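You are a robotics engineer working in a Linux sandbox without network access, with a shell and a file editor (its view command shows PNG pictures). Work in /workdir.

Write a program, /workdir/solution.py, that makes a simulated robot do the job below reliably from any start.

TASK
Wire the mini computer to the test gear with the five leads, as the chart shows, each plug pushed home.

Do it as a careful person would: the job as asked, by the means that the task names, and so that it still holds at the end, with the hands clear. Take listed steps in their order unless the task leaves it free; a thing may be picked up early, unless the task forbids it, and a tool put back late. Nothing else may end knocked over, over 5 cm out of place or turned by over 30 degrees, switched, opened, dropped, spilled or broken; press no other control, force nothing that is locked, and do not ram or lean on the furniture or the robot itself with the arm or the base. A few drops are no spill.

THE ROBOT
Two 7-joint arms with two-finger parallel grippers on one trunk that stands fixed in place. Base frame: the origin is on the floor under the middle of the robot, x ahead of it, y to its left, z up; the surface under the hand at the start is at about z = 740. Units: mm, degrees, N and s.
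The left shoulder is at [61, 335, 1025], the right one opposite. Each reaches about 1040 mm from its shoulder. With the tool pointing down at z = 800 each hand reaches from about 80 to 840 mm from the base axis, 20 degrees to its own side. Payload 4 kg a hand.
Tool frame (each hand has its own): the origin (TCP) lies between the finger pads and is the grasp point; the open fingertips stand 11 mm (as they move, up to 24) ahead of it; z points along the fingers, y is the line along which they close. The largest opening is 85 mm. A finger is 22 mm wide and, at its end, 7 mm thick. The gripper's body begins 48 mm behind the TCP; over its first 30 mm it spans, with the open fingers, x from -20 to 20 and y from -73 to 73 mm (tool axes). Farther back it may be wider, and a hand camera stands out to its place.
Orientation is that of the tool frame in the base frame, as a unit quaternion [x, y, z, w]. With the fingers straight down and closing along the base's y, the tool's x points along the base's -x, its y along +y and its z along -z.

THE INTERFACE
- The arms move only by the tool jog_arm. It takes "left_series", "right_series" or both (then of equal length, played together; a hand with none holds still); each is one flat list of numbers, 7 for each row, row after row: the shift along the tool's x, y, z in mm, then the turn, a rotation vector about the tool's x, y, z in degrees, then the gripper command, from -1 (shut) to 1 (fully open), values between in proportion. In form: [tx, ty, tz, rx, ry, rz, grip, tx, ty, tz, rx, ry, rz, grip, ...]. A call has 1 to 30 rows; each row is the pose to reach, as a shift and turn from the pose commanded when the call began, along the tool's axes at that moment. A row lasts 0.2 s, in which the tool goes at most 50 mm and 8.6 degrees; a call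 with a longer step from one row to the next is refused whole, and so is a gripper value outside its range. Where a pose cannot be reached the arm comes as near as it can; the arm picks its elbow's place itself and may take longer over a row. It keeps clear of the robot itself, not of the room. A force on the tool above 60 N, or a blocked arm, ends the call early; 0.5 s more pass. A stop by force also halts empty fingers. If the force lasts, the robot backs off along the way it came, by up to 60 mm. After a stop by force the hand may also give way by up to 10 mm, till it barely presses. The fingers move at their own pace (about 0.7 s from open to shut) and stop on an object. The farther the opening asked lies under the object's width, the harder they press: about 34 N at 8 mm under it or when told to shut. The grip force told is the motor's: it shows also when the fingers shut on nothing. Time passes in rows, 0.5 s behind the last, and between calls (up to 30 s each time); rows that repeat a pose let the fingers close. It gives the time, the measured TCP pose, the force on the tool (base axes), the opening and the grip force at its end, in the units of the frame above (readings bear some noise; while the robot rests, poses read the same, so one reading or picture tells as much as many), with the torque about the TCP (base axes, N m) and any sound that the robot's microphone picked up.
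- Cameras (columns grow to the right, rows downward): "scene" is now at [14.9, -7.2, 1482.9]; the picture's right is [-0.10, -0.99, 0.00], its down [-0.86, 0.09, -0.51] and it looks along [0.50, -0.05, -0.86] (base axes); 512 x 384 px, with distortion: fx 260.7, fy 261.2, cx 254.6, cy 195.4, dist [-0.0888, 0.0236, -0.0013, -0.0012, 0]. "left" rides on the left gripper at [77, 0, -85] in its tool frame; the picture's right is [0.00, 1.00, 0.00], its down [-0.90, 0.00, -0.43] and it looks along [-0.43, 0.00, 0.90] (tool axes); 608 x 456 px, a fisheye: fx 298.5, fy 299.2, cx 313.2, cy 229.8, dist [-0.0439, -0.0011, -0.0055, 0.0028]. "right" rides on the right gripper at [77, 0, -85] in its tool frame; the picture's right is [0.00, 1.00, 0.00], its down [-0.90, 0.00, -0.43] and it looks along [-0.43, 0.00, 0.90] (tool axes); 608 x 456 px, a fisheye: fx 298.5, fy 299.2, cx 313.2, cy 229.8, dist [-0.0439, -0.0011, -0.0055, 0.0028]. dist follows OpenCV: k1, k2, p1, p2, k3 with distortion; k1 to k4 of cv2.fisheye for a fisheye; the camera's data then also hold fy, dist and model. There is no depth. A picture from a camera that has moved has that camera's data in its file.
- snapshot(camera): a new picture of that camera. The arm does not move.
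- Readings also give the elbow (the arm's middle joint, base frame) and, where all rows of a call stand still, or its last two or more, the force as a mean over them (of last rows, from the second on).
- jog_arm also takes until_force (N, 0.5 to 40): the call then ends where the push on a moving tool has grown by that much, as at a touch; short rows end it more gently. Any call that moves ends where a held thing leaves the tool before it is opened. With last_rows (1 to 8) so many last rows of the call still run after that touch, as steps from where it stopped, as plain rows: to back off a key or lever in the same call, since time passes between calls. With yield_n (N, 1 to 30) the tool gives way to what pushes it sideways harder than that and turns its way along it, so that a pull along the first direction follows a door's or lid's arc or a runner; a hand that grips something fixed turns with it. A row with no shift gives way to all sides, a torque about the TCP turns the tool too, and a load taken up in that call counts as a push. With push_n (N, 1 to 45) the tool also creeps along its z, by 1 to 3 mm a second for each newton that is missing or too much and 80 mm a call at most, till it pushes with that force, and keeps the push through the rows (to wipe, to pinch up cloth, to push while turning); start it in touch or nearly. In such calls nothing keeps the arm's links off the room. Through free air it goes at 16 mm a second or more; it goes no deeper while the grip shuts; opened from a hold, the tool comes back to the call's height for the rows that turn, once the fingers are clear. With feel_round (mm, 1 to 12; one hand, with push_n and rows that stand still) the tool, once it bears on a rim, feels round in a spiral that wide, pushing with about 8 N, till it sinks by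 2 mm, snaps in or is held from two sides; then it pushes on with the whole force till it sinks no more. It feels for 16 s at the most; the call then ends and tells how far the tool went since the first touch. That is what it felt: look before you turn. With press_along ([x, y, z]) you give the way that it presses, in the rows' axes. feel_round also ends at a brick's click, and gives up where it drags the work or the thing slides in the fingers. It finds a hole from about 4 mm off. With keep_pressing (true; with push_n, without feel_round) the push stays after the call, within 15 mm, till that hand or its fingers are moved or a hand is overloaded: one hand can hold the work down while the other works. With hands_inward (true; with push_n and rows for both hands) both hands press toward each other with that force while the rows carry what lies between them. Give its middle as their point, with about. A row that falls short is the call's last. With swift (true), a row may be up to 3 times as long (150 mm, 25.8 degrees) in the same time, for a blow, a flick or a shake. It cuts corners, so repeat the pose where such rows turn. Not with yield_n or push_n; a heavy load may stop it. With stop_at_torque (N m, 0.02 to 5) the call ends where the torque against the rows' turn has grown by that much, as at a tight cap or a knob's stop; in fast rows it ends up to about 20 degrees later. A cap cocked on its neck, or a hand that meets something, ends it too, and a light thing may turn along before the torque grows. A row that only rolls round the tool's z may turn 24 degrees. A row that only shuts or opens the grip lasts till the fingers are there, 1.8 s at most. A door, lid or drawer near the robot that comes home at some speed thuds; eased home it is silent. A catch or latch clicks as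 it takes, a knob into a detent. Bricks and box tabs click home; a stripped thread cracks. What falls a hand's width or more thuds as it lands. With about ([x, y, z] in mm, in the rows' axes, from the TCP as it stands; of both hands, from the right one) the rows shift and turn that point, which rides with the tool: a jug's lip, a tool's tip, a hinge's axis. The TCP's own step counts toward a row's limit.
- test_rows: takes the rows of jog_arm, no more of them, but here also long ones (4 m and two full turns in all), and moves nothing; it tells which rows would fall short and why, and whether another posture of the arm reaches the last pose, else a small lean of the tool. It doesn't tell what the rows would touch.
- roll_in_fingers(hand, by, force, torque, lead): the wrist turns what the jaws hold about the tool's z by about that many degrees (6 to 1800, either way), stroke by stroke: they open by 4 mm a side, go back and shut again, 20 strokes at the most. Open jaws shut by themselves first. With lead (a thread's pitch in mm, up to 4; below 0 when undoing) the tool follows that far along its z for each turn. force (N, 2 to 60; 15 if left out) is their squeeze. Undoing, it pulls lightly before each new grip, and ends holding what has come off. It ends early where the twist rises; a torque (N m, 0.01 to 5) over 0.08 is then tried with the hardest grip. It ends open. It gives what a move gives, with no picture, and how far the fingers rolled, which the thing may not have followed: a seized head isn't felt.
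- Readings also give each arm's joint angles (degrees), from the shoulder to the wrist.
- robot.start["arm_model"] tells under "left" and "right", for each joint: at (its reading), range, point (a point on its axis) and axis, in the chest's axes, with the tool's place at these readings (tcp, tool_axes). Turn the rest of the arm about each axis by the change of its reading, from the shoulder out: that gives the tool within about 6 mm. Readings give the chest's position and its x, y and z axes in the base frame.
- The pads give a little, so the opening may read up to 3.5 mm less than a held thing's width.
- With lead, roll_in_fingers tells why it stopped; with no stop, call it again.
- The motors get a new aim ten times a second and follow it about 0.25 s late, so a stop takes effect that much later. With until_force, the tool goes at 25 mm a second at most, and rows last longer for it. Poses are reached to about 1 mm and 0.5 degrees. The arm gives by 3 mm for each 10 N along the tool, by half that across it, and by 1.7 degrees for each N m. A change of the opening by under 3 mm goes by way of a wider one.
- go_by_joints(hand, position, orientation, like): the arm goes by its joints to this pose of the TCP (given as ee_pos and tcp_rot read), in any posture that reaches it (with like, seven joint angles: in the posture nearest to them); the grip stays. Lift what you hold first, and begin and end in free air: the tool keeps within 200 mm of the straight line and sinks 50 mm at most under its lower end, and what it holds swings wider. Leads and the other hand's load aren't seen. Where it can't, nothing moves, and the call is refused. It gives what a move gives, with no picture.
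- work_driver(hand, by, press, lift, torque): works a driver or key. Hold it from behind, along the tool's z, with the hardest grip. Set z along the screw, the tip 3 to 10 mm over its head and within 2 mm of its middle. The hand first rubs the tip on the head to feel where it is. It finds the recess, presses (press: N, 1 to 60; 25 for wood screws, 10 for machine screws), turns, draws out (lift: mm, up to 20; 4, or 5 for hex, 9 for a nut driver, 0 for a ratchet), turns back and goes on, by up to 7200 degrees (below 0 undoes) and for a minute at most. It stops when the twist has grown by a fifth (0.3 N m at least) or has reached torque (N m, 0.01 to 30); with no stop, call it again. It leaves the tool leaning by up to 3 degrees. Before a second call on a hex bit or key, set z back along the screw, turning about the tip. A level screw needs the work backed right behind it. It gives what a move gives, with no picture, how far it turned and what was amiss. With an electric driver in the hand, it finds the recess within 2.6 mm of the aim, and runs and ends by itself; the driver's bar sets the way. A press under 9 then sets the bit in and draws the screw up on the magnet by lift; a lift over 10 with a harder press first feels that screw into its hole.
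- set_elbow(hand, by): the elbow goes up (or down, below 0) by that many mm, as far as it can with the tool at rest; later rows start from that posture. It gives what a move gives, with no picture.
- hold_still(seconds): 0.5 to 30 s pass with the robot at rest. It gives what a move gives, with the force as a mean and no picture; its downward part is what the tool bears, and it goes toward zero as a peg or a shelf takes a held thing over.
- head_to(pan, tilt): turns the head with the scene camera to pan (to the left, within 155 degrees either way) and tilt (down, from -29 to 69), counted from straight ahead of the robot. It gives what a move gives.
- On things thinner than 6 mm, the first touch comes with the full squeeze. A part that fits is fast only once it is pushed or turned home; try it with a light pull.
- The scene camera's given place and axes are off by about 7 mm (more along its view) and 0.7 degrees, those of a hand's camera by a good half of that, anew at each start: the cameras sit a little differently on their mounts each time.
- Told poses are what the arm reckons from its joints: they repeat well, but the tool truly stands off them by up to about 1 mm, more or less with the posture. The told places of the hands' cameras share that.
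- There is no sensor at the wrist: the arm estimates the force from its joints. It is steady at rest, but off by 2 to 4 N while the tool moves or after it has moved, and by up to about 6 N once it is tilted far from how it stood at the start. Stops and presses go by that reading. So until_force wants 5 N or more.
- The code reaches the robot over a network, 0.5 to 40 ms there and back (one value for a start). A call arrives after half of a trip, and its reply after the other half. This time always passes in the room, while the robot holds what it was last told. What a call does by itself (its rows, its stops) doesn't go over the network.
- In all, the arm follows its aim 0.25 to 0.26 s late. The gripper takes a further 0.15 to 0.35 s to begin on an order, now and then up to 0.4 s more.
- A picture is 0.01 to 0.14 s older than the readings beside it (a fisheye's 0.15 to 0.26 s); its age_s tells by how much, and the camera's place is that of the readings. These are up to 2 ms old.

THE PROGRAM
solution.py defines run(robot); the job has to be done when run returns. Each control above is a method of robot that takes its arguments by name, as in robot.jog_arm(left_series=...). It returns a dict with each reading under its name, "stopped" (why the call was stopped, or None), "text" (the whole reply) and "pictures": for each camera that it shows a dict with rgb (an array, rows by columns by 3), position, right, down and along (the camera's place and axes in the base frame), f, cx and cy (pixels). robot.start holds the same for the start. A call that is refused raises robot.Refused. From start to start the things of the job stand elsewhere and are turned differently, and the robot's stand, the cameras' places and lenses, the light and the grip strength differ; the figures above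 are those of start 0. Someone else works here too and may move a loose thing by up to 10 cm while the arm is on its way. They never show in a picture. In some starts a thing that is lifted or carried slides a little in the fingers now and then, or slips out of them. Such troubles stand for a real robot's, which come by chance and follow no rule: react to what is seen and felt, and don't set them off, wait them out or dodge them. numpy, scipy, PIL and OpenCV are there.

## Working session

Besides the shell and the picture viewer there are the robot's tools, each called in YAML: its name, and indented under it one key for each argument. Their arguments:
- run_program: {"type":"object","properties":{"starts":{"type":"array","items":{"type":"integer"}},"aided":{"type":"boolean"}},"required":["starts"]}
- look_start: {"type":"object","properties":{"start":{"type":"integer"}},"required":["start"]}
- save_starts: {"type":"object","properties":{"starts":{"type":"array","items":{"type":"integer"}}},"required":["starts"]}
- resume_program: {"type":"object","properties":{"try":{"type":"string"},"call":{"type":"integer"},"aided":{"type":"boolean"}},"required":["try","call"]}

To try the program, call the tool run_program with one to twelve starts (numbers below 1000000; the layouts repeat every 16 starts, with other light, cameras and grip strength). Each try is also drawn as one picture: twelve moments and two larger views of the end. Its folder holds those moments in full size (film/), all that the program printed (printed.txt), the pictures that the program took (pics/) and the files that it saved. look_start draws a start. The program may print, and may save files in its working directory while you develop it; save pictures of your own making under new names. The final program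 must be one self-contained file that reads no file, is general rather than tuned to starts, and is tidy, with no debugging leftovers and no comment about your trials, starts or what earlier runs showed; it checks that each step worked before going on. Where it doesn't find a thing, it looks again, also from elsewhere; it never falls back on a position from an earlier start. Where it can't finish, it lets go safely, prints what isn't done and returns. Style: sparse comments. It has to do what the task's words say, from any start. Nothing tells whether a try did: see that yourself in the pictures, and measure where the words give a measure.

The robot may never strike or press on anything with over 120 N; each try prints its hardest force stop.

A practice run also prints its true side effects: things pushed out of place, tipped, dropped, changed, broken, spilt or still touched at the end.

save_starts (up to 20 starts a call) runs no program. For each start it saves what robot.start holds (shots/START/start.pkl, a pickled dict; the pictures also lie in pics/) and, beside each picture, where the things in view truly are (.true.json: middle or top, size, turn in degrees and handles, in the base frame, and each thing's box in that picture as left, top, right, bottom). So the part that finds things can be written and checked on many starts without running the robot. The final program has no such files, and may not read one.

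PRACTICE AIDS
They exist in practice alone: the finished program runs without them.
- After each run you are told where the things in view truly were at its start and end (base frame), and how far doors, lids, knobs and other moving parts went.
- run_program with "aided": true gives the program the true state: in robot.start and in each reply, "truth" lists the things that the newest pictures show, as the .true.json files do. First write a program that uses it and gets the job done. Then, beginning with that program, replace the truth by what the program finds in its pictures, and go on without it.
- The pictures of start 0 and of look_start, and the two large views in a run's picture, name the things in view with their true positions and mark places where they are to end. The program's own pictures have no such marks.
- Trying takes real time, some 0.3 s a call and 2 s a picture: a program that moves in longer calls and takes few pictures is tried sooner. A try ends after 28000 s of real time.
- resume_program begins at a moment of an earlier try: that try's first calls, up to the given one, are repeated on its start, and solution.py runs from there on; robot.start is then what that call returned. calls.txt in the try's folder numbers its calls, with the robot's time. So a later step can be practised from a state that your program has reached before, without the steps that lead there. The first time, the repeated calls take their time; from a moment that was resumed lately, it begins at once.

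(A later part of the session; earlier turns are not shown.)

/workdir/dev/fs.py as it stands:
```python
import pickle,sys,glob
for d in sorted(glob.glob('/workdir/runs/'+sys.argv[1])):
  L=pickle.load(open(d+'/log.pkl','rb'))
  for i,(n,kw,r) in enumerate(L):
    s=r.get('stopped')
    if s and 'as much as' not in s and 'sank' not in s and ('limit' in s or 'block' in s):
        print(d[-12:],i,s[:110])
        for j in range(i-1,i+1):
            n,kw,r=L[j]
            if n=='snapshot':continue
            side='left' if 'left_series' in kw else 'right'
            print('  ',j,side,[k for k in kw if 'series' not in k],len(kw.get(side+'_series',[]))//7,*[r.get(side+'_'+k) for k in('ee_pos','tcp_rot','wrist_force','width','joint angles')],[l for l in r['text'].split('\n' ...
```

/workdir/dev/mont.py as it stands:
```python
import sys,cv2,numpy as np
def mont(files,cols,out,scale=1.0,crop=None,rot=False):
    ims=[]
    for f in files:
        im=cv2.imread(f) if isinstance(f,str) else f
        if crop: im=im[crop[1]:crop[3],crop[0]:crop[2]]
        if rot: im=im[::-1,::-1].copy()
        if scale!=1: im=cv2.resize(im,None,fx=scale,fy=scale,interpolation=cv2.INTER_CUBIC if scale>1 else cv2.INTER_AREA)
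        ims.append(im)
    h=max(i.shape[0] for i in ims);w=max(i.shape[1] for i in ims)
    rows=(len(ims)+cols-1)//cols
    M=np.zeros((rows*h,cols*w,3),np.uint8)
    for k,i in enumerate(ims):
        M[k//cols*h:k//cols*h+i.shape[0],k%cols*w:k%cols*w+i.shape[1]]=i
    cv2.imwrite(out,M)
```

run_program:
  starts: [500,502,506,498,501,516,518,522,514,532,496,511]

```text
start 500: the program ran to its end; ended at 1159 s after 764 calls; force stops 0; side effects: none; picture: runs/037_start500/film.png
truly, at the start (base frame, mm): black power lead middle [443.0, 109.0, 744.0]; black power plug middle [423.0, 220.0, 745.0], turned 24.0 degrees; black power plug middle [463.0, 238.0, 745.0], turned 24.0 degrees; purple video lead middle [330.0, -13.0, 742.0]; purple video plug middle [249.0, 86.0, 745.0], turned 29.0 degrees; purple video plug middle [288.0, 108.0, 745.0], turned 29.0 degrees; yellow network lead middle [459.0, -123.0, 751.0]; yellow network plug middle [403.0, -20.0, 746.0], turned 36.0 degrees; yellow network plug middle [439.0, 7.0, 746.0], turned 38.0 degrees; blue data lead middle [366.0, -284.0, 742.0]; blue data plug middle [278.0, -191.0, 744.0], turned 34.0 degrees; blue data plug middle [314.0, -167.0, 744.0], turned 34.0 degrees; green sound lead middle [452.0, -221.0, 746.0]; green sound plug middle [431.0, -110.0, 745.0], turned 27.0 degrees; green sound plug middle [449.0, -88.0, 747.0], turned 25.0 degrees; wiring chart middle [690.0, -105.0, 873.0], turned -90.0 degrees
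truly, at the end (base frame, mm): black power lead middle [385.0, 203.0, 763.0]; black power plug middle [469.0, 293.0, 778.0], turned -90.0 degrees; black power plug middle [469.0, 56.0, 778.0], turned -90.0 degrees; purple video lead middle [348.0, 95.0, 757.0]; purple video plug middle [468.0, 175.0, 777.0], turned -90.0 degrees; purple video plug middle [468.0, 18.0, 778.0], turned -90.0 degrees; yellow network lead middle [354.0, -86.0, 765.0]; yellow network plug middle [473.0, -20.0, 778.0], turned -90.0 degrees; yellow network plug middle [473.0, -169.0, 778.0], turned -90.0 degrees; blue data lead middle [358.0, -177.0, 767.0]; blue data plug middle [469.0, -58.0, 779.0], turned -90.0 degrees; blue data plug middle [469.0, -295.0, 778.0], turned -90.0 degrees; green sound lead middle [374.0, -247.0, 763.0]; green sound plug middle [473.0, -96.0, 778.0], turned -90.0 degrees; green sound plug middle [473.0, -392.0, 778.0], turned -90.0 degrees; brown mailer left inner wall middle [445.0, -638.0, 741.0], turned to 0.0 degrees (shut 90.0, open 0.0)
truly, parts that move: brown mailer left inner wall turns from 90 (shut) to 0 (open) degrees: 0 at the start, 0 to 0 on the way, 0 at the end
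All ten plugs are home.

start 502: the program ran to its end; ended at 1006 s after 671 calls; force stops 0; side effects: none; picture: runs/037_start502/film.png
truly, at the start (base frame, mm): black power lead middle [466.0, 203.0, 742.0]; black power plug middle [456.0, 331.0, 745.0], turned -5.0 degrees; black power plug middle [500.0, 327.0, 745.0], turned -5.0 degrees; purple video lead middle [352.0, 198.0, 742.0]; purple video plug middle [325.0, 324.0, 745.0], turned 2.0 degrees; purple video plug middle [369.0, 325.0, 745.0], turned 2.0 degrees; yellow network lead middle [464.0, -57.0, 759.0]; yellow network plug middle [445.0, 35.0, 746.0], turned 29.0 degrees; yellow network plug middle [483.0, 56.0, 746.0], turned 29.0 degrees; blue data lead middle [379.0, -197.0, 743.0]; blue data plug middle [375.0, -68.0, 744.0], turned -8.0 degrees; blue data plug middle [419.0, -76.0, 745.0], turned -7.0 degrees; green sound lead middle [496.0, -349.0, 742.0]; green sound plug middle [478.0, -220.0, 745.0], turned -2.0 degrees; green sound plug middle [522.0, -221.0, 745.0], turned -2.0 degrees; wiring chart middle [739.0, 53.0, 873.0], turned -91.0 degrees
truly, at the end (base frame, mm): black power lead middle [414.0, 202.0, 760.0]; black power plug middle [519.0, 343.0, 778.0], turned -90.0 degrees; black power plug middle [519.0, 106.0, 778.0], turned -90.0 degrees; purple video lead middle [403.0, 150.0, 759.0]; purple video plug middle [518.0, 225.0, 778.0], turned -90.0 degrees; purple video plug middle [518.0, 68.0, 778.0], turned -90.0 degrees; yellow network lead middle [447.0, -54.0, 768.0]; yellow network plug middle [523.0, 30.0, 778.0], turned -90.0 degrees; yellow network plug middle [523.0, -119.0, 778.0], turned -90.0 degrees; blue data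 lead middle [424.0, -123.0, 769.0]; blue data plug middle [519.0, -245.0, 778.0], turned -90.0 degrees; blue data plug middle [519.0, -8.0, 778.0], turned -90.0 degrees; green sound lead middle [425.0, -199.0, 766.0]; green sound plug middle [523.0, -46.0, 778.0], turned -90.0 degrees; green sound plug middle [523.0, -342.0, 778.0], turned -90.0 degrees; brown mailer left inner wall middle [495.0, -588.0, 741.0], turned to 0.0 degrees (shut 90.0, open 0.0)
truly, parts that move: brown mailer left inner wall turns from 90 (shut) to 0 (open) degrees: 0 at the start, 0 to 0 on the way, 0 at the end
All ten plugs are home.

start 506: the program ran to its end; ended at 1388 s after 889 calls; force stops 0; side effects: none; picture: runs/037_start506/film.png
truly, at the start (base frame, mm): black power lead middle [375.0, 255.0, 742.0]; black power plug middle [432.0, 370.0, 745.0], turned -36.0 degrees; black power plug middle [467.0, 344.0, 745.0], turned -36.0 degrees; purple video lead middle [331.0, 31.0, 742.0]; purple video plug middle [255.0, 133.0, 745.0], turned 27.0 degrees; purple video plug middle [294.0, 153.0, 745.0], turned 27.0 degrees; yellow network lead middle [441.0, -27.0, 750.0]; yellow network plug middle [430.0, 86.0, 746.0], turned 11.0 degrees; yellow network plug middle [473.0, 95.0, 746.0], turned 11.0 degrees; blue data lead middle [263.0, -252.0, 742.0]; blue data plug middle [296.0, -128.0, 744.0], turned -25.0 degrees; blue data plug middle [336.0, -146.0, 744.0], turned -25.0 degrees; green sound lead middle [449.0, -229.0, 742.0]; green sound plug middle [424.0, -101.0, 745.0], turned 1.0 degrees; green sound plug middle [468.0, -100.0, 745.0], turned 2.0 degrees; wiring chart middle [690.0, -55.0, 873.0], turned -90.0 degrees
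truly, at the end (base frame, mm): black power lead middle [361.0, 211.0, 760.0]; black power plug middle [469.0, 343.0, 778.0], turned -90.0 degrees; black power plug middle [469.0, 106.0, 778.0], turned -90.0 degrees; purple video lead middle [381.0, 151.0, 761.0]; purple video plug middle [468.0, 68.0, 778.0], turned -90.0 degrees; purple video plug middle [468.0, 225.0, 778.0], turned -90.0 degrees; yellow network lead middle [355.0, -50.0, 764.0]; yellow network plug middle [473.0, 30.0, 778.0], turned -90.0 degrees; yellow network plug middle [473.0, -119.0, 778.0], turned -90.0 degrees; blue data lead middle [359.0, -125.0, 759.0]; blue data plug middle [469.0, -8.0, 778.0], turned -90.0 degrees; blue data plug middle [469.0, -245.0, 778.0], turned -90.0 degrees; green sound lead middle [375.0, -179.0, 777.0]; green sound plug middle [472.0, -46.0, 778.0], turned -90.0 degrees; green sound plug middle [472.0, -342.0, 778.0], turned -90.0 degrees; brown mailer left inner wall middle [445.0, -588.0, 741.0], turned to 0.0 degrees (shut 90.0, open 0.0)
truly, parts that move: brown mailer left inner wall turns from 90 (shut) to 0 (open) degrees: 0 at the start, 0 to 0 on the way, 0 at the end; brown mailer left front ear turns from 90 (shut) to 0 (open) degrees: -0 at the start, -0 to -0 on the way, -0 at the end
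All ten plugs are home.

start 498: the program ran to its end; ended at 2533 s after 1664 calls; force stops 0; side effects: none; picture: runs/037_start498/film.png
truly, at the start (base frame, mm): black power lead middle [414.0, 176.0, 742.0]; black power plug middle [349.0, 287.0, 745.0], turned 21.0 degrees; black power plug middle [390.0, 302.0, 745.0], turned 20.0 degrees; purple video lead middle [237.0, 100.0, 742.0]; purple video plug middle [250.0, 228.0, 745.0], turned -16.0 degrees; purple video plug middle [293.0, 216.0, 745.0], turned -16.0 degrees; yellow network lead middle [443.0, -75.0, 742.0]; yellow network plug middle [400.0, 55.0, 746.0], turned 9.0 degrees; yellow network plug middle [446.0, 48.0, 746.0], turned 14.0 degrees; blue data lead middle [352.0, -193.0, 743.0]; blue data plug middle [261.0, -103.0, 744.0], turned 37.0 degrees; blue data plug middle [296.0, -77.0, 744.0], turned 31.0 degrees; green sound lead middle [428.0, -266.0, 744.0]; green sound plug middle [410.0, -139.0, 745.0], turned -2.0 degrees; green sound plug middle [438.0, -135.0, 746.0], turned 6.0 degrees; wiring chart middle [686.0, -59.0, 873.0], turned -90.0 degrees
truly, at the end (base frame, mm): black power lead middle [418.0, 171.0, 766.0]; black power plug middle [469.0, 343.0, 778.0], turned 90.0 degrees; black power plug middle [469.0, 106.0, 778.0], turned -90.0 degrees; purple video lead middle [418.0, 122.0, 761.0]; purple video plug middle [468.0, 225.0, 778.0], turned -90.0 degrees; purple video plug middle [468.0, 68.0, 779.0], turned -90.0 degrees; yellow network lead middle [352.0, -33.0, 760.0]; yellow network plug middle [473.0, 30.0, 778.0], turned -90.0 degrees; yellow network plug middle [473.0, -119.0, 778.0], turned -90.0 degrees; blue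 data lead middle [391.0, -154.0, 765.0]; blue data plug middle [469.0, -245.0, 778.0], turned -90.0 degrees; blue data plug middle [469.0, -8.0, 778.0], turned -90.0 degrees; green sound lead middle [374.0, -190.0, 762.0]; green sound plug middle [472.0, -46.0, 778.0], turned -90.0 degrees; green sound plug middle [473.0, -342.0, 778.0], turned -90.0 degrees; brown mailer left inner wall middle [445.0, -588.0, 741.0], turned to 0.0 degrees (shut 90.0, open 0.0)
truly, parts that move: brown mailer left inner wall turns from 90 (shut) to 0 (open) degrees: 0 at the start, 0 to 0 on the way, 0 at the end; brown mailer left front ear turns from 90 (shut) to 0 (open) degrees: -0 at the start, -0 to -0 on the way, -0 at the end
All ten plugs are home.

start 501: the program ran to its end; ended at 1089 s after 735 calls; force stops 0; side effects: none; picture: runs/037_start501/film.png
truly, at the start (base frame, mm): black power lead middle [423.0, 168.0, 742.0]; black power plug middle [353.0, 276.0, 745.0], turned 23.0 degrees; black power plug middle [393.0, 293.0, 745.0], turned 23.0 degrees; purple video lead middle [273.0, 144.0, 742.0]; purple video plug middle [238.0, 267.0, 745.0], turned 6.0 degrees; purple video plug middle [282.0, 272.0, 745.0], turned 6.0 degrees; yellow network lead middle [326.0, -110.0, 743.0]; yellow network plug middle [340.0, 18.0, 746.0], turned -17.0 degrees; yellow network plug middle [382.0, 9.0, 746.0], turned -18.0 degrees; blue data lead middle [295.0, -174.0, 743.0]; blue data plug middle [240.0, -56.0, 744.0], turned 15.0 degrees; blue data plug middle [273.0, -52.0, 745.0], turned 22.0 degrees; green sound lead middle [389.0, -266.0, 744.0]; green sound plug middle [425.0, -141.0, 745.0], turned 165.0 degrees; green sound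 plug middle [463.0, -166.0, 745.0], turned 139.0 degrees; wiring chart middle [690.0, -73.0, 873.0], turned -90.0 degrees
truly, at the end (base frame, mm): black power lead middle [369.0, 224.0, 765.0]; black power plug middle [469.0, 343.0, 778.0], turned -90.0 degrees; black power plug middle [469.0, 106.0, 778.0], turned -90.0 degrees; purple video lead middle [360.0, 141.0, 764.0]; purple video plug middle [468.0, 225.0, 778.0], turned -90.0 degrees; purple video plug middle [468.0, 68.0, 778.0], turned -90.0 degrees; yellow network lead middle [390.0, -82.0, 761.0]; yellow network plug middle [473.0, 30.0, 778.0], turned -90.0 degrees; yellow network plug middle [473.0, -119.0, 778.0], turned -90.0 degrees; blue data lead middle [374.0, -126.0, 761.0]; blue data plug middle [469.0, -8.0, 778.0], turned -90.0 degrees; blue data plug middle [469.0, -245.0, 778.0], turned -90.0 degrees; green sound lead middle [373.0, -198.0, 760.0]; green sound plug middle [472.0, -342.0, 778.0], turned 90.0 degrees; green sound plug middle [472.0, -46.0, 778.0], turned 90.0 degrees; brown mailer left inner wall middle [445.0, -588.0, 741.0], turned to 0.0 degrees (shut 90.0, open 0.0)
truly, parts that move: brown mailer left inner wall turns from 90 (shut) to 0 (open) degrees: 0 at the start, 0 to 0 on the way, 0 at the end
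All ten plugs are home.

start 516: the program ran to its end; ended at 1282 s after 781 calls; force stops 0; side effects: none; picture: runs/037_start516/film.png
truly, at the start (base frame, mm): black power lead middle [443.0, 109.0, 744.0]; black power plug middle [423.0, 220.0, 745.0], turned 24.0 degrees; black power plug middle [463.0, 238.0, 745.0], turned 24.0 degrees; purple video lead middle [330.0, -13.0, 742.0]; purple video plug middle [249.0, 86.0, 745.0], turned 29.0 degrees; purple video plug middle [288.0, 108.0, 745.0], turned 29.0 degrees; yellow network lead middle [459.0, -123.0, 751.0]; yellow network plug middle [403.0, -20.0, 746.0], turned 36.0 degrees; yellow network plug middle [439.0, 7.0, 746.0], turned 38.0 degrees; blue data lead middle [366.0, -284.0, 742.0]; blue data plug middle [278.0, -191.0, 744.0], turned 34.0 degrees; blue data plug middle [314.0, -167.0, 744.0], turned 34.0 degrees; green sound lead middle [452.0, -221.0, 746.0]; green sound plug middle [431.0, -110.0, 745.0], turned 27.0 degrees; green sound plug middle [449.0, -88.0, 747.0], turned 25.0 degrees; wiring chart middle [690.0, -105.0, 873.0], turned -90.0 degrees
truly, at the end (base frame, mm): black power lead middle [390.0, 207.0, 771.0]; black power plug middle [469.0, 293.0, 778.0], turned -90.0 degrees; black power plug middle [469.0, 56.0, 778.0], turned -90.0 degrees; purple video lead middle [348.0, 96.0, 758.0]; purple video plug middle [468.0, 175.0, 778.0], turned -90.0 degrees; purple video plug middle [468.0, 18.0, 778.0], turned -90.0 degrees; yellow network lead middle [375.0, -146.0, 763.0]; yellow network plug middle [473.0, -20.0, 778.0], turned -90.0 degrees; yellow network plug middle [473.0, -169.0, 778.0], turned -90.0 degrees; blue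 data lead middle [399.0, -222.0, 770.0]; blue data plug middle [469.0, -58.0, 778.0], turned -90.0 degrees; blue data plug middle [469.0, -295.0, 778.0], turned -90.0 degrees; green sound lead middle [390.0, -237.0, 777.0]; green sound plug middle [473.0, -391.0, 778.0], turned -91.0 degrees; green sound plug middle [473.0, -96.0, 778.0], turned -90.0 degrees; brown mailer left inner wall middle [445.0, -638.0, 741.0], turned to 0.0 degrees (shut 90.0, open 0.0)
truly, parts that move: brown mailer left inner wall turns from 90 (shut) to 0 (open) degrees: 0 at the start, 0 to 0 on the way, 0 at the end; brown mailer left wall top turns from 90 (shut) to 0 (open) degrees: 0 at the start, 0 to 0 on the way, 0 at the end; brown mailer left front ear turns from 90 (shut) to 0 (open) degrees: -0 at the start, -0 to -0 on the way, -0 at the end
All ten plugs are home.

start 518: the program ran to its end; ended at 1279 s after 843 calls; force stops 0; side effects: none; picture: runs/037_start518/film.png
truly, at the start (base frame, mm): black power lead middle [466.0, 203.0, 742.0]; black power plug middle [456.0, 331.0, 745.0], turned -5.0 degrees; black power plug middle [500.0, 327.0, 745.0], turned -5.0 degrees; purple video lead middle [353.0, 198.0, 742.0]; purple video plug middle [325.0, 323.0, 745.0], turned 2.0 degrees; purple video plug middle [369.0, 325.0, 745.0], turned 2.0 degrees; yellow network lead middle [464.0, -58.0, 759.0]; yellow network plug middle [445.0, 35.0, 746.0], turned 29.0 degrees; yellow network plug middle [483.0, 56.0, 746.0], turned 29.0 degrees; blue data lead middle [379.0, -197.0, 743.0]; blue data plug middle [375.0, -69.0, 744.0], turned -8.0 degrees; blue data plug middle [419.0, -76.0, 745.0], turned -7.0 degrees; green sound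 lead middle [496.0, -349.0, 742.0]; green sound plug middle [478.0, -220.0, 745.0], turned -2.0 degrees; green sound plug middle [522.0, -221.0, 745.0], turned -2.0 degrees; wiring chart middle [739.0, 52.0, 873.0], turned -91.0 degrees
truly, at the end (base frame, mm): black power lead middle [411.0, 228.0, 756.0]; black power plug middle [519.0, 343.0, 778.0], turned -90.0 degrees; black power plug middle [519.0, 106.0, 778.0], turned -90.0 degrees; purple video lead middle [398.0, 145.0, 760.0]; purple video plug middle [518.0, 225.0, 779.0], turned -90.0 degrees; purple video plug middle [518.0, 68.0, 778.0], turned -90.0 degrees; yellow network lead middle [424.0, -43.0, 770.0]; yellow network plug middle [523.0, 30.0, 778.0], turned -90.0 degrees; yellow network plug middle [523.0, -119.0, 778.0], turned -90.0 degrees; blue data lead middle [428.0, -127.0, 763.0]; blue data plug middle [519.0, -245.0, 778.0], turned -90.0 degrees; blue data plug middle [519.0, -8.0, 778.0], turned -90.0 degrees; green sound lead middle [424.0, -197.0, 761.0]; green sound plug middle [522.0, -46.0, 778.0], turned -90.0 degrees; green sound plug middle [522.0, -342.0, 778.0], turned -90.0 degrees; brown mailer left inner wall middle [495.0, -588.0, 741.0], turned to 0.0 degrees (shut 90.0, open 0.0)
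truly, parts that move: brown mailer left inner wall turns from 90 (shut) to 0 (open) degrees: 0 at the start, 0 to 0 on the way, 0 at the end
All ten plugs are home.

start 522: the program ran to its end; ended at 1416 s after 910 calls; force stops 1, the hardest at 60 N; side effects: none; picture: runs/037_start522/film.png
truly, at the start (base frame, mm): black power lead middle [375.0, 255.0, 742.0]; black power plug middle [432.0, 370.0, 745.0], turned -36.0 degrees; black power plug middle [467.0, 344.0, 745.0], turned -36.0 degrees; purple video lead middle [331.0, 31.0, 742.0]; purple video plug middle [255.0, 133.0, 745.0], turned 27.0 degrees; purple video plug middle [294.0, 153.0, 745.0], turned 27.0 degrees; yellow network lead middle [441.0, -27.0, 750.0]; yellow network plug middle [430.0, 86.0, 746.0], turned 11.0 degrees; yellow network plug middle [473.0, 95.0, 746.0], turned 11.0 degrees; blue data lead middle [263.0, -252.0, 742.0]; blue data plug middle [296.0, -128.0, 744.0], turned -25.0 degrees; blue data plug middle [336.0, -146.0, 744.0], turned -25.0 degrees; green sound lead middle [449.0, -229.0, 742.0]; green sound plug middle [424.0, -101.0, 745.0], turned 1.0 degrees; green sound plug middle [468.0, -100.0, 745.0], turned 2.0 degrees; wiring chart middle [690.0, -55.0, 873.0], turned -90.0 degrees
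truly, at the end (base frame, mm): black power lead middle [380.0, 232.0, 764.0]; black power plug middle [469.0, 343.0, 778.0], turned -90.0 degrees; black power plug middle [469.0, 106.0, 777.0], turned -90.0 degrees; purple video lead middle [348.0, 145.0, 759.0]; purple video plug middle [468.0, 225.0, 778.0], turned -90.0 degrees; purple video plug middle [468.0, 68.0, 778.0], turned -90.0 degrees; yellow network lead middle [360.0, -20.0, 760.0]; yellow network plug middle [473.0, 30.0, 778.0], turned -90.0 degrees; yellow network plug middle [473.0, -119.0, 778.0], turned -90.0 degrees; blue data lead middle [358.0, -122.0, 761.0]; blue data plug middle [469.0, -8.0, 778.0], turned -90.0 degrees; blue data plug middle [469.0, -245.0, 779.0], turned -90.0 degrees; green sound lead middle [409.0, -197.0, 778.0]; green sound plug middle [472.0, -46.0, 778.0], turned -90.0 degrees; green sound plug middle [472.0, -342.0, 778.0], turned -90.0 degrees; brown mailer left inner wall middle [445.0, -588.0, 741.0], turned to 0.0 degrees (shut 90.0, open 0.0)
truly, parts that move: brown mailer left inner wall turns from 90 (shut) to 0 (open) degrees: 0 at the start, 0 to 0 on the way, 0 at the end; brown mailer left front ear turns from 90 (shut) to 0 (open) degrees: -0 at the start, -0 to -0 on the way, -0 at the end
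All ten plugs are home.

start 514: the program ran to its end; ended at 1237 s after 855 calls; force stops 0; side effects: wire data lead a on the floor; wire data lead b on the floor; picture: runs/037_start514/film.png
truly, at the start (base frame, mm): black power lead middle [414.0, 176.0, 742.0]; black power plug middle [349.0, 287.0, 745.0], turned 21.0 degrees; black power plug middle [390.0, 301.0, 745.0], turned 20.0 degrees; purple video lead middle [237.0, 100.0, 742.0]; purple video plug middle [250.0, 227.0, 745.0], turned -16.0 degrees; purple video plug middle [293.0, 216.0, 745.0], turned -16.0 degrees; yellow network lead middle [443.0, -75.0, 742.0]; yellow network plug middle [400.0, 55.0, 746.0], turned 9.0 degrees; yellow network plug middle [446.0, 47.0, 746.0], turned 14.0 degrees; blue data lead middle [352.0, -193.0, 743.0]; blue data plug middle [261.0, -103.0, 744.0], turned 37.0 degrees; blue data plug middle [296.0, -78.0, 744.0], turned 31.0 degrees; green sound lead middle [428.0, -266.0, 744.0]; green sound plug middle [410.0, -140.0, 745.0], turned -2.0 degrees; green sound plug middle [438.0, -135.0, 746.0], turned 6.0 degrees; wiring chart middle [686.0, -59.0, 873.0], turned -90.0 degrees
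truly, at the end (base frame, mm): black power lead middle [389.0, 199.0, 772.0]; black power plug middle [469.0, 343.0, 778.0], turned 91.0 degrees; black power plug middle [469.0, 106.0, 778.0], turned -90.0 degrees; purple video lead middle [356.0, 125.0, 762.0]; purple video plug middle [468.0, 225.0, 778.0], turned -90.0 degrees; purple video plug middle [468.0, 68.0, 778.0], turned -90.0 degrees; yellow network lead middle [357.0, -50.0, 767.0]; yellow network plug middle [473.0, 30.0, 778.0], turned -90.0 degrees; yellow network plug middle [473.0, -119.0, 778.0], turned -90.0 degrees; green sound lead middle [396.0, -210.0, 765.0]; green sound plug middle [472.0, -342.0, 778.0], turned -90.0 degrees; green sound plug middle [472.0, -46.0, 778.0], turned -90.0 degrees; brown mailer left inner wall middle [445.0, -588.0, 741.0], turned to 0.0 degrees (shut 90.0, open 0.0); brown mailer left wall top middle [445.0, -625.0, 741.0], turned to 0.0 degrees (shut 90.0, open 0.0); wiring chart middle [686.0, -59.0, 873.0], turned -90.0 degrees; brown mailer left outer wall middle [445.0, -662.0, 741.0], turned to -0.0 degrees (shut 90.0, open 0.0)
truly, parts that move: brown mailer left inner wall turns from 90 (shut) to 0 (open) degrees: 0 at the start, 0 to 0 on the way, 0 at the end; brown mailer left front ear turns from 90 (shut) to 0 (open) degrees: -0 at the start, -0 to -0 on the way, -0 at the end; brown mailer left wall top turns from 90 (shut) to 0 (open) degrees: 0 at the start, 0 to 0 on the way, 0 at the end; brown mailer left outer wall turns from 90 (shut) to 0 (open) degrees: -0 at the start, -0 to -0 on the way, -0 at the end
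Not done, no plug in: computer USB, backup drive USB

start 532: the program ran to its end; ended at 2739 s after 1650 calls; force stops 0; side effects: none; picture: runs/037_start532/film.png
truly, at the start (base frame, mm): black power lead middle [443.0, 109.0, 744.0]; black power plug middle [423.0, 220.0, 745.0], turned 24.0 degrees; black power plug middle [463.0, 238.0, 745.0], turned 24.0 degrees; purple video lead middle [330.0, -13.0, 742.0]; purple video plug middle [249.0, 86.0, 745.0], turned 29.0 degrees; purple video plug middle [288.0, 108.0, 745.0], turned 29.0 degrees; yellow network lead middle [459.0, -123.0, 751.0]; yellow network plug middle [403.0, -20.0, 746.0], turned 36.0 degrees; yellow network plug middle [439.0, 7.0, 746.0], turned 38.0 degrees; blue data lead middle [366.0, -284.0, 742.0]; blue data plug middle [278.0, -191.0, 744.0], turned 34.0 degrees; blue data plug middle [314.0, -167.0, 744.0], turned 34.0 degrees; green sound lead middle [452.0, -221.0, 746.0]; green sound plug middle [431.0, -110.0, 745.0], turned 27.0 degrees; green sound plug middle [449.0, -88.0, 747.0], turned 25.0 degrees; wiring chart middle [690.0, -105.0, 873.0], turned -90.0 degrees
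truly, at the end (base frame, mm): black power lead middle [387.0, 207.0, 763.0]; black power plug middle [469.0, 293.0, 778.0], turned -90.0 degrees; black power plug middle [469.0, 57.0, 778.0], turned -91.0 degrees; purple video lead middle [354.0, 100.0, 752.0]; purple video plug middle [468.0, 175.0, 777.0], turned -90.0 degrees; purple video plug middle [468.0, 18.0, 777.0], turned -90.0 degrees; yellow network lead middle [397.0, -46.0, 762.0]; yellow network plug middle [473.0, -20.0, 777.0], turned -90.0 degrees; yellow network plug middle [473.0, -169.0, 778.0], turned -90.0 degrees; blue data lead middle [398.0, -198.0, 774.0]; blue data plug middle [469.0, -57.0, 777.0], turned -90.0 degrees; blue data plug middle [469.0, -295.0, 778.0], turned -90.0 degrees; green sound lead middle [441.0, -10.0, 782.0]; green sound plug middle [360.0, -56.0, 747.0], turned -94.0 degrees; green sound plug middle [343.0, -64.0, 745.0], turned -98.0 degrees; brown mailer left inner wall middle [445.0, -638.0, 741.0], turned to 0.0 degrees (shut 90.0, open 0.0)
truly, parts that move: brown mailer left inner wall turns from 90 (shut) to 0 (open) degrees: 0 at the start, 0 to 0 on the way, 0 at the end
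Not done, no plug in: computer SOUND, test speaker INPUT

start 496: the program ran to its end; ended at 785 s after 530 calls; force stops 0; side effects: none; picture: runs/037_start496/film.png
truly, at the start (base frame, mm): black power lead middle [391.0, 178.0, 742.0]; black power plug middle [381.0, 303.0, 745.0], turned 1.0 degrees; black power plug middle [425.0, 304.0, 745.0], turned 1.0 degrees; purple video lead middle [223.0, 74.0, 742.0]; purple video plug middle [261.0, 197.0, 745.0], turned -27.0 degrees; purple video plug middle [300.0, 177.0, 745.0], turned -27.0 degrees; yellow network lead middle [376.0, -27.0, 742.0]; yellow network plug middle [425.0, 96.0, 746.0], turned -38.0 degrees; yellow network plug middle [459.0, 69.0, 746.0], turned -38.0 degrees; blue data lead middle [265.0, -195.0, 742.0]; blue data plug middle [251.0, -68.0, 744.0], turned -4.0 degrees; blue data plug middle [295.0, -70.0, 744.0], turned -4.0 degrees; green sound lead middle [394.0, -329.0, 742.0]; green sound plug middle [425.0, -202.0, 745.0], turned -23.0 degrees; green sound plug middle [466.0, -220.0, 745.0], turned -23.0 degrees; wiring chart middle [690.0, -105.0, 873.0], turned -90.0 degrees
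truly, at the end (base frame, mm): black power lead middle [362.0, 193.0, 758.0]; black power plug middle [469.0, 293.0, 778.0], turned -90.0 degrees; black power plug middle [469.0, 56.0, 778.0], turned -90.0 degrees; purple video lead middle [348.0, 96.0, 760.0]; purple video plug middle [468.0, 175.0, 778.0], turned -90.0 degrees; purple video plug middle [468.0, 18.0, 779.0], turned -90.0 degrees; yellow network lead middle [351.0, -104.0, 759.0]; yellow network plug middle [473.0, -20.0, 778.0], turned -90.0 degrees; yellow network plug middle [473.0, -169.0, 778.0], turned -90.0 degrees; blue data lead middle [359.0, -177.0, 760.0]; blue data plug middle [469.0, -58.0, 778.0], turned -90.0 degrees; blue data plug middle [469.0, -295.0, 778.0], turned -90.0 degrees; green sound lead middle [372.0, -244.0, 760.0]; green sound plug middle [473.0, -96.0, 778.0], turned -90.0 degrees; green sound plug middle [473.0, -392.0, 778.0], turned -90.0 degrees; brown mailer left inner wall middle [445.0, -638.0, 741.0], turned to 0.0 degrees (shut 90.0, open 0.0)
truly, parts that move: brown mailer left inner wall turns from 90 (shut) to 0 (open) degrees: 0 at the start, 0 to 0 on the way, 0 at the end
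All ten plugs are home.

start 511: the program ran to its end; ended at 833 s after 551 calls; force stops 0; side effects: none; picture: runs/037_start511/film.png
truly, at the start (base frame, mm): black power lead middle [385.0, 151.0, 749.0]; black power plug middle [324.0, 236.0, 745.0], turned -15.0 degrees; black power plug middle [367.0, 222.0, 745.0], turned -17.0 degrees; purple video lead middle [273.0, 28.0, 754.0]; purple video plug middle [236.0, 146.0, 745.0], turned 2.0 degrees; purple video plug middle [280.0, 148.0, 745.0], turned 2.0 degrees; yellow network lead middle [334.0, -47.0, 742.0]; yellow network plug middle [335.0, 85.0, 746.0], turned -17.0 degrees; yellow network plug middle [377.0, 72.0, 747.0], turned -17.0 degrees; blue data lead middle [250.0, -194.0, 742.0]; blue data plug middle [252.0, -66.0, 744.0], turned -11.0 degrees; blue data plug middle [295.0, -74.0, 744.0], turned -11.0 degrees; green sound lead middle [408.0, -254.0, 742.0]; green sound plug middle [425.0, -124.0, 745.0], turned -17.0 degrees; green sound plug middle [467.0, -137.0, 745.0], turned -17.0 degrees; wiring chart middle [690.0, -105.0, 873.0], turned -90.0 degrees
truly, at the end (base frame, mm): black power lead middle [422.0, 160.0, 764.0]; black power plug middle [469.0, 56.0, 778.0], turned -90.0 degrees; black power plug middle [469.0, 293.0, 778.0], turned -90.0 degrees; purple video lead middle [350.0, 83.0, 767.0]; purple video plug middle [468.0, 175.0, 778.0], turned -90.0 degrees; purple video plug middle [468.0, 18.0, 778.0], turned -90.0 degrees; yellow network lead middle [394.0, -142.0, 757.0]; yellow network plug middle [473.0, -20.0, 778.0], turned -90.0 degrees; yellow network plug middle [473.0, -169.0, 778.0], turned -90.0 degrees; blue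 data lead middle [376.0, -196.0, 761.0]; blue data plug middle [469.0, -58.0, 778.0], turned -90.0 degrees; blue data plug middle [469.0, -295.0, 779.0], turned -90.0 degrees; green sound lead middle [376.0, -249.0, 758.0]; green sound plug middle [472.0, -96.0, 778.0], turned -90.0 degrees; green sound plug middle [473.0, -392.0, 778.0], turned -90.0 degrees; brown mailer left inner wall middle [445.0, -638.0, 741.0], turned to 0.0 degrees (shut 90.0, open 0.0)
truly, parts that move: brown mailer left inner wall turns from 90 (shut) to 0 (open) degrees: 0 at the start, 0 to 0 on the way, 0 at the end
All ten plugs are home.
```

```bash
cd /workdir; grep -v "sockets\|seated\|order\| push\| gap\|TOUCH\|carried\| held\| shut" runs/037_start514/out.txt | cut -c1-250 | head -120
```

```text
[4] posture left [ -62.2   40.1 -113.1   96.8   44.4   92.6  130.8] 1
[6] posture right [ -55.    48.6 -120.4   96.8 -128.4 -102.3  -58.7] 1
[7] blue [[366, 135, 47, 47, 2144]]
[11] mount left [ 73.4  -0.5 -77.6] 2
[15] mount right [ 80.1   2.2 -82.5] 2
[18] computer 0.96 [482.   30.5 778. ]
[18]  socket computer POWER 0.99 [ 0.  -1.2  0.4] 30.4
[18]  socket computer VIDEO 0.96 [ 0.  -0.4  0.4] 30.8
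[18]  socket computer NET 0.97 [0.  0.  0.4] 19.2
[18]  socket computer USB 0.98 [0.  0.  0.4] 21.2
[18]  socket computer SOUND 0.97 [0.  0.8 0. ] 0.0
[20]  socket test screen VIDEO 0.86 [0. 0. 0.] 32.0
[22]  socket bench supply MINI 0.97 [0. 0. 0.] 22.4
[22]  socket bench supply MINI 0.97 [ 0.  -0.4  0. ] 32.0
[24]  socket network switch TEST 0.63 [ 0.   0.8 -1.2] 27.2
[24]  socket network switch TEST 0.6 [ 0.   0.8 -0.8] 32.4
[26]  socket backup drive USB 0.99 [ 0.   0.4 -1.2] 21.6
[28]  socket test speaker INPUT 0.78 [ 0.   0.8 -0.8] 31.6
[36] survey t 57.2 power(350 286 110 0.77 [(4.5, 0)]) power(391 300 110 0.77 [(4.5, 0)]) video(294 215 75 0.72 [(4.5, 0)]) video(251 227 75 0.66 [(4.5, 0)]) net(446 45 103 0.56 [(4.5, 0)]) net(400 53 98 0.52 [(4.5, 0)]) usb(296 -77 121 0.80 [(4.5, 0)
[36]  ways []
[36] PULL sound left  7.47 45 [ 414. -352.] [ 250. -343.] [(([ 416., -188.]), 50), (([ 383., -193.]), 50)]
[39]  cable 0.0
[45]  pinched 2.8 [-0.6 -0.4  4.3]
[46]  drawn True {} 2.8 [-0.4 -0.7  1.6] []
[57] survey t 94.8 power(391 301 110 0.74 [(4.5, 0)]) power(350 286 110 0.73 [(4.5, 0)]) video(293 215 75 0.73 [(4.5, 0)]) video(251 226 74 0.67 [(4.5, 0)]) net(448 23 84 0.57 [(4.5, 0)]) net(404 32 88 0.54 [(4.5, 0)]) usb(295 -79 110 0.80 [(4.5, 0)]
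[57]  ways [(-15, 'computer POWER', [391.0, 301.0]), (20, 'bench supply MINI', [391.0, 301.0])]
[57] PLUG computer POWER left [391. 301. 745.] 110
[61]  slopes [32. 21. 32. 21. 18. 16. 18. 15. 14.]
[61]  close [395.6 285.1 745.5] -80.63 0.0 0.3 [(4.5, 0), (3.0, 0)] 53 
[70] survey t 115.7 power(391 301 110 0.76 [(4.5, 0)]) power(350 286 110 0.76 [(4.5, 0)]) video(294 215 75 0.73 [(4.5, 0)]) video(252 227 75 0.66 [(4.5, 0)]) net(449 23 84 0.56 [(4.5, 0)]) net(404 31 88 0.55 [(4.5, 0)]) usb(295 -79 110 0.79 [(4.5, 0)
[70]  ways [(15, 'computer POWER', [391.0, 301.0]), (50, 'bench supply MINI', [391.0, 301.0])]
[70] PLUG computer POWER left [391. 301. 745.] 110
[74]  slopes [66. 34. 45. 51. 45. 42. 38. 41. 28.]
[74]  close [391.2 300.9 745.2] 110.46 0.02 0.75 [(4.5, 0), (3.0, 0)] 4 
[99] survey t 155.6 power(350 242 100 0.79 [(4.5, 0)]) video(294 215 75 0.72 [(4.5, 0)]) video(252 227 75 0.66 [(4.5, 0)]) net(449 23 84 0.58 [(4.5, 0)]) net(405 31 87 0.49 [(4.5, -16)]) usb(295 -79 110 0.81 [(4.5, 0)]) usb(261 -102 123 0.75 [(4.5, 0
[99]  ways [(-16, 'bench supply MINI', [350.0, 242.0])]
[99] PLUG bench supply MINI left [350. 242. 745.] 100
[103]  slopes [70. 37. 47. 54. 49. 45. 40. 44. 29.]
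[103]  close [350.  241.3 745.2] 99.73 0.01 0.81 [(4.5, 0), (3.0, 0)] 32 
[129] survey t 196.7 video(294 215 75 0.75 [(4.5, 0)]) video(252 228 74 0.68 [(4.5, 0)]) net(448 23 84 0.58 [(4.5, 0)]) net(404 31 88 0.55 [(4.5, 0)]) usb(295 -79 110 0.80 [(4.5, 0)]) usb(261 -102 122 0.76 [(4.5, 0)]) sound(399 -178 56 0.92 [(4.5, 16
[129]  ways []
[129] PULL power left SWING 43.2 35 [341. 138.] [409. 117.] []
[131]  cable None
[139] survey t 213.4 video(294 215 75 0.74 [(4.5, 0)]) video(251 227 76 0.68 [(4.5, 0)]) net(449 23 84 0.57 [(4.5, 0)]) net(404 31 87 0.55 [(4.5, 0)]) usb(295 -79 110 0.80 [(4.5, 0)]) usb(261 -102 123 0.74 [(4.5, 0)]) sound(399 -178 56 0.87 [(4.5, 16
[139]  ways []
[139] PULL power left SWING 38.79 35 [354. 153.] [384. 187.] []
[141]  cable 1.0
[146]  pinched 3.2 [-1.3 -1.   1.1]
[147]  drawn True {'until_force': 8} 3.2 [-0.7 -0.9  2. ] []
[158] survey t 241.4 video(294 215 75 0.74 [(4.5, 0)]) video(251 227 75 0.67 [(4.5, 0)]) net(449 23 84 0.57 [(4.5, 0)]) net(404 31 88 0.54 [(4.5, 0)]) usb(295 -79 110 0.80 [(4.5, 0)]) usb(261 -103 123 0.73 [(4.5, 0)]) sound(399 -178 56 0.87 [(4.5, 16
[158]  ways []
[158] PULL net right  30.39 45 [ 388. -148.] [ 280. -232.] [(([400., -85.]), 62), (([357., -77.]), 62)]
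[160]  cable -0.5
[165]  pinched 2.4 [ 1.  -1.   1.6]
[166]  drawn True {} 2.4 [ 0.9 -1.   2.1] []
[177] survey t 276.8 video(293 215 75 0.73 [(4.5, 0)]) video(251 226 75 0.68 [(4.5, 0)]) net(369 -75 61 0.56 [(3.0, -16)]) net(403 -48 62 0.56 [(4.5, 0)]) usb(276 -128 75 0.68 []) usb(258 -120 88 0.64 []) sound(325 -248 59 0.92 [(4.5, 32)]) sound(279
[177]  ways [(5, 'computer VIDEO', [293.0, 215.0]), (65, 'test screen VIDEO', [293.0, 215.0]), (66, 'computer VIDEO', [251.0, 226.0]), (56, 'test screen VIDEO', [251.0, 226.0])]
[177] PLUG computer VIDEO left [293. 215. 745.] 75
[181]  slopes [56. 37. 50. 55. 53. 45. 45. 28. 20.]
[181]  close [293.2 214.7 745.4] 75.77 -0.0 0.8 [(4.5, 0), (3.0, 0)] 0 
[205] survey t 309.5 video(252 227 79 0.67 [(4.5, 0)]) net(369 -73 62 0.57 [(3.0, -16)]) net(404 -47 62 0.56 [(4.5, 0)]) usb(276 -126 75 0.67 []) usb(259 -119 88 0.63 []) sound(326 -248 61 0.89 []) sound(279 -260 15 0.85 [(4.5, 0)])
[205]  ways [(32, 'test screen VIDEO', [252.0, 227.0])]
[205] PLUG test screen VIDEO left [252. 227. 746.] 79
[209]  slopes [59. 41. 53. 58. 57. 48. 45. 44. 24.]
[209]  close [251.5 226.9 745.3] 80.15 -0.16 0.85 [(4.5, 0), (3.0, 0)] 0 
[233] survey t 348.2 net(369 -74 62 0.57 [(3.0, -8)]) net(403 -47 62 0.57 [(4.5, 0)]) usb(276 -127 75 0.66 []) usb(258 -119 88 0.62 []) sound(326 -248 59 0.91 [(4.5, 32)]) sound(278 -260 15 0.82 [(4.5, 0)])
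[233]  ways [(-11, 'computer NET', [403.0, -47.0])]
[233] PLUG computer NET right [403. -47. 746.] 62
[237]  slopes [56. 38. 51. 53. 48. 44. 39. 37. 41.]
[237]  close [403.4 -48.3 746.4] 63.32 0.0 0.76 [(4.5, 0), (3.0, 0)] 226 
[240]  landed on something True [1.8 2.6 6.3] [-0.4  1.2 12.4]
[249] survey t 371.8 net(371 -67 58 0.55 [(4.5, 0)]) net(401 -49 67 0.54 []) usb(276 -127 77 0.67 []) usb(258 -119 88 0.63 []) sound(325 -248 58 0.91 []) sound(282 -258 24 0.87 [(4.5, 0)])
[249]  ways []
[249] PULL net right  24.97 37.0 [ 341. -114.] [ 278. -104.] [(([268., -14.]), 96)]
[251]  cable -1.0
[257]  pinched 3.6 [ 0.1 -0.2  2.2]
[258]  drawn True {} 3.6 [-0.5 -4.7 12.8] []
[269] survey t 405.0 net(400 -50 69 0.55 [(4.5, 0)]) net(273 -47 97 0.43 [(4.5, 0)]) usb(258 -120 87 0.64 []) sound(326 -248 56 0.92 [(4.5, -32)]) sound(282 -258 25 0.87 [(4.5, 0)])
[269]  ways [(19, 'network switch TEST', [400.0, -50.0])]
[269] PLUG network switch TEST right [400. -50. 747.] 69
[273]  slopes [50. 31. 44. 47. 42. 36. 32. 32. 38.]
[273]  close [400.7 -49.6 746.3] 70.54 -0.01 0.72 [(4.5, 0), (3.0, 0)] 27 
[296] survey t 440.8 net(272 -46 98 0.42 [(4.5, 0)]) usb(258 -119 87 0.62 []) sound(325 -249 56 0.85 [(4.5, -32)]) sound(282 -258 24 0.77 [(4.5, 0)])
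[296]  ways [(-8, 'computer NET', [272.0, -46.0])]
[296] PLUG computer NET right [272. -46. 746.] 98
[300]  slopes [57. 45. 51. 56. 53. 47. 40. 36. 42.]
[300]  close [272.5 -46.2 746.4] 97.95 -0.13 0.76 [(4.5, 0), (3.0, 0)] 33 
[323] survey t 481.5 usb(253 -105 68 0.77 [(3.0, -16)]) usb(281 -71 73 0.32 [(4.5, 32)]) sound(287 -108 91 0.93 []) sound(270 -155 72 0.85 [])
[323]  ways []
[323] PULL net right SWING 30.82 35 [309. -60.] [ 362. -109.] []
[325]  cable 0.0
[330]  pinched 2.4 [ 0.6 -0.6  0.3]
[331]  drawn True {'until_force': 8} 2.4 [-0.1 -0.3  1.4] []
[342] survey t 510.2 usb(253 -104 67 0.77 [(3.0, -24)]) usb(278 -80 75 0.64 [(4.5, 0)]) sound(336 -121 88 0.94 [(4.5, 8)]) sound(270 -154 74 0.74 [])
[342]  ways [(20, 'computer SOUND', [336.0, -121.0])]
[342] PULL net right SWING 26.84 35 [306. -78.] [368.   3.] []
[344]  cable 4.0
[349]  pinched 2.0 [-1.6 -1.6  2. ]
[350]  drawn True {'until_force': 8} 2.0 [ 0.  -1.3  2.7] []
[361] survey t 539.8 usb(276 -79 79 0.81 []) usb(253 -103 67 0.73 [(3.0, -24)]) sound(358 -53 91 0.92 [(4.5, 0)]) sound(270 -152 79 0.67 [(4.5, -8)])
[361]  ways [(17, 'computer SOUND', [358.0, -53.0])]
[361] PLUG computer SOUND right [358. -53. 745.] 91
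[365]  slopes [89. 61. 72. 90. 80. 57. 46. 46. 46.]
[365]  close [357.2 -52.4 745. ] 90.73 -0.22 0.98 [(4.5, 0), (3.0, 0)] 346 
[390] survey t 586.2 usb(274 -80 77 0.81 []) usb(252 -104 67 0.72 [(3.0, -24)]) sound(269 -153 80 0.72 [])
[390]  ways []
[390] PULL sound right  -20.0 40 [ 309. -249.] [ 322. -189.] []
[392]  cable -0.5
[397]  pinched 2.8 [ 0.  -3.4  1. ]
[398]  drawn True {'until_force': 8} 2.8 [ 0.2 -1.5  1.2] []
[409] survey t 616.0 usb(244 -131 26 0.27 [(4.5, 0)])
[409] PULL sound right  -30.0 40 [ 218. -181.] [ 298. -241.] []
[411]  cable None
[419] survey t 632.3 
[419] PULL sound right  -30.0 40 [ 260. -132.] [ 322. -192.] []
[421]  cable 4.0
[426]  pinched 2.4 [ 0.1 -0.5  1.1]
[427]  drawn True {'until_force': 8} 2.4 [ 0.5 -0.9  1.6] []
[438] survey t 660.0 
[438] PULL sound right  -30.0 40 [ 263. -145.] [322. -85.] []
```

```bash
cd /workdir/dev; cat tv.py; cat lib.py | head -60; python3 fs.py '037*' | cut -c1-300
```

```text
from lib import *
ims=[]
for arg in sys.argv[1:]:
  name,calls=arg.split(':');r=Run(name)
  for call in map(int,calls.split(',')): ims.append(topview(r,call))
mont(ims,2,'/workdir/view/a.png')
import sys,glob,pickle,json,os,time
sys.path.insert(0,'/workdir/dev')
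for _f in sorted(glob.glob('/workdir/dev/p[0-9]_*.py')): exec(compile(open(_f).read(),_f,'exec'))
from mont import mont
np.set_printoptions(precision=2,suppress=True,linewidth=200)
def loadpic(png):
    p=json.load(open(png[:-4]+'.json'));p['rgb']=cv2.imread(png)[...,::-1].copy();return p
P0,R0=MOUNT
GAUGE=np.zeros(6)
def handcam(png,x):
    c=Camera(loadpic(png));side='left' if 'left' in png else 'right'
    R=c.R@R0.T;p=c.pos-R@np.array([76.8,0,-83.2 if side=='left' else -85.4])
    c.hand=p,R;c.pos=p+R@(P0+x[:3]+GAUGE[:3]);c.R=R@turn(GAUGE[3:])@R0@turn(x[3:6]);c.side=side;c.file=png;c.opening=85;return c
def survey(s):
    X=pickle.load(open('/workdir/dev/fingers.pkl','rb'))[1]
    d=glob.glob(f'/workdir/runs/00[57]_start{s}')[0]
    return {h:[handcam(f,X[s,h]) for f in sorted(glob.glob(f'{d}/pics/*_{h}.png'))] for h in ('left','right')}
def truth(s): return json.load(open(f'/workdir/shots/{s%16}/pics/000_scene.true.json'))['things']
SURV=[0,1,2,3,4,5,6,8,10,11,13,15]
def grid0(o,ex,ey,w,h,res):
    a,b=np.meshgrid(np.arange(w)*res,np.arange(h)*res)
    return np.array(o,float)+a[...,None]*np.array(ex,float)+b[...,None]*np.array(ey,float)
BYCOL=dict(zip(('black','purple','yellow','blue','green'),KINDS))
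def true_plugs(things):
    out=[]
    for t in things:
        if 'plug' in t['name']:
            k=BYCOL[t['name'].split()[0]];F=frame(t['yaw']+90)
            out.append(Plug(k,np.array(t['centre'],float)+F[:,0]*{'power':-1.1,'video':-2,'net':-2.8,'usb':-1.3,'sound':-3.6}[k.name],F))
    return out
def rowxy(V):
    p=V['left'][1].hand[0];s=int(V['left'][1].file.split('start')[1].split('/')[0]);cx=[t for t in truth(s) if 'chart' in t['name']][0]['centre'][0];return 482+50*round((cx-690)/50),-20+50*round((p[1]-330+20)/50)
def prep(c,x0,y0):
    c.table=lambda P:(P[...,0]<x0-2)&(P[...,0]>x0-268)&(P[...,1]>y0-452)&(P[...,1]<y0+432)
    c.maps=colour_maps(c,grid0([x0-20,y0+420,740],[0,-1,0],[-1,0,0],170,50,5));return c
def crop(c,plug,size=200,mm=32,kind=None,draw=True):
    u=c.project(plug.p);k=size/(2*mm*c.f[0]/np.linalg.norm(c.pos-plug.p))
    M=np.array([[-k,0,size/2+k*u[0]],[0,-k,size/2+k*u[1]]])
    a=cv2.warpAffine(c.rgb[...,::-1].copy(),M,(size,size),flags=cv2.INTER_CUBIC)
    b=cv2.warpAffine((c.maps[plug.kind]*255).astype(np.uint8),M,(size,size));b=np.dstack([b]*3)
    if draw:
        for q in plug.outline(c)[1]@M[:,:2].T+M[:,2]:
            for im in (a,b):cv2.circle(im,tuple(int(v) for v in np.round(q)),1,(0,0,255),-1)
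    cv2.putText(a,'%.2f'%plug.score,(2,14),0,.5,(255,255,255),1)
    return np.hstack([a,b])
QUIET=[0]
def log(*a):
    if not QUIET[0]:print(*[np.round(x,2) if isinstance(x,(float,np.floating)) else x for x in a])
class Run:
    def __init__(s,name):
        s.dir=glob.glob(f'/workdir/runs/{name}*')[0] if not os.path.isdir(name) else name
        s.log=pickle.load(open(s.dir+'/log.pkl','rb'))
        s.out=open(s.dir+'/out.txt').read()
        files=sorted(glob.glob(s.dir+'/pics/*.png'));files=[f for f in files if not os.path.basename(f).startswith('000')]
        files.sort(key=lambda f:int(os.path.basename(f).split('_')[0]))
        calls=[i for i,l in enumerate(s.log) if l[0]=='snapshot']
        s.files=dict(zip(calls,files));s.mount={};s.cache={}
        import re
        m=[l for l in s.out.split('\n') if re.match(r'\[\d+\] computer \d',l)][-1]
        o=[float(v) for v in m.split('[')[-1].strip(']').split()]
037_start522 751 stopped in row 9 (right hand): the force on the tool passed its limit at 60 N (the readings are from after the
   750 right [] 3 [346.3, -124.5, 764.2] [0.398, 0.917, 0.001, -0.001] [-1.1, 0.2, -0.6] 5.7 [27.0, 36.0, -11.2, 124.1, 17.6, 21.2, 80.5] []
   751 right ['until_force'] 12 [305.0, -147.3, 784.1] [0.553, 0.833, 0.0, 0.001] [0.6, 0.2, -2.0] 0.8 [31.5, 29.6, -6.7, 132.1, 10.7, 18.7, 65.4] ['heard: thud']
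```

```bash
cd /workdir/dev; sed -n 60,90p lib.py; python3 tv.py 037_start514:233,269,390,409 2>&1 | tail -3
```

```text
        o=[float(v) for v in m.split('[')[-1].strip(']').split()]
        s.row=Row(o[0],o[1])
        m=[l for l in s.out.split('\n') if '] sockets ' in l]
        if m:
            for so,p in zip(s.row.sockets,eval(m[0].split('sockets ')[1])): so.p=None if p is None else np.r_[p,778.]
        for side in ('left','right'):
            cs=[i for i in calls if s.log[i][1]['camera']==side][:2]
            s.mount[side]=MOUNT
            s.mount[side]=fit_mount([s.cam(i,False) for i in cs]) or MOUNT
    def cam(s,i,maps=True):
        side=s.log[i][1]['camera'];p=dict(s.log[i][2]['pictures'][side]);p['rgb']=cv2.imread(s.files[i])[...,::-1].copy()
        c=Camera(p);c.side=side;c.call=i
        if side=='scene':return c
        st=s.log[0][2];R0=Rotation.from_quat(st[side+'_tcp_rot']).as_matrix()
        told=R0.T@(np.array(st['pictures'][side]['position'])-st[side+'_ee_pos'])
        R=c.R@MOUNT[1].T;pp=c.pos-R@np.array([76.8,0,told[2]]);c.hand=pp,R
        j=i
        while side+'_width' not in s.log[j][2]:j-=1
        c.opening=float(np.clip(s.log[j][2][side+'_width'],0,85))
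        c.pos,c.R=pp+R@s.mount[side][0],R@s.mount[side][1]
        if maps:
            c.table=s.row.table;c.maps=colour_maps(c,s.row.top_grid(7.0)[8:-4,4:-4])
        return c
    def snaps(s,upto,n=4): return [i for i in s.files if i<=upto][-n:]
    def truth(s,i):
        T=s.log[i][2].get('truth');return true_plugs(T.get('things',T) if isinstance(T,dict) else T) if T else []
def topview(r,call,n=4,step=1.5):
    cams=[r.cam(i) for i in r.snaps(call,n)];g=r.row.top_grid(step)+2*UP
    far=np.array([np.linalg.norm(g-c.pos,axis=-1)+1000*~c.shows(g) for c in cams])
    ims=np.array([c.sample(g) for c in cams]);k=far.argmin(0)
    im=np.take_along_axis(ims,k[None,...,None],0)[0][...,::-1].copy()
```

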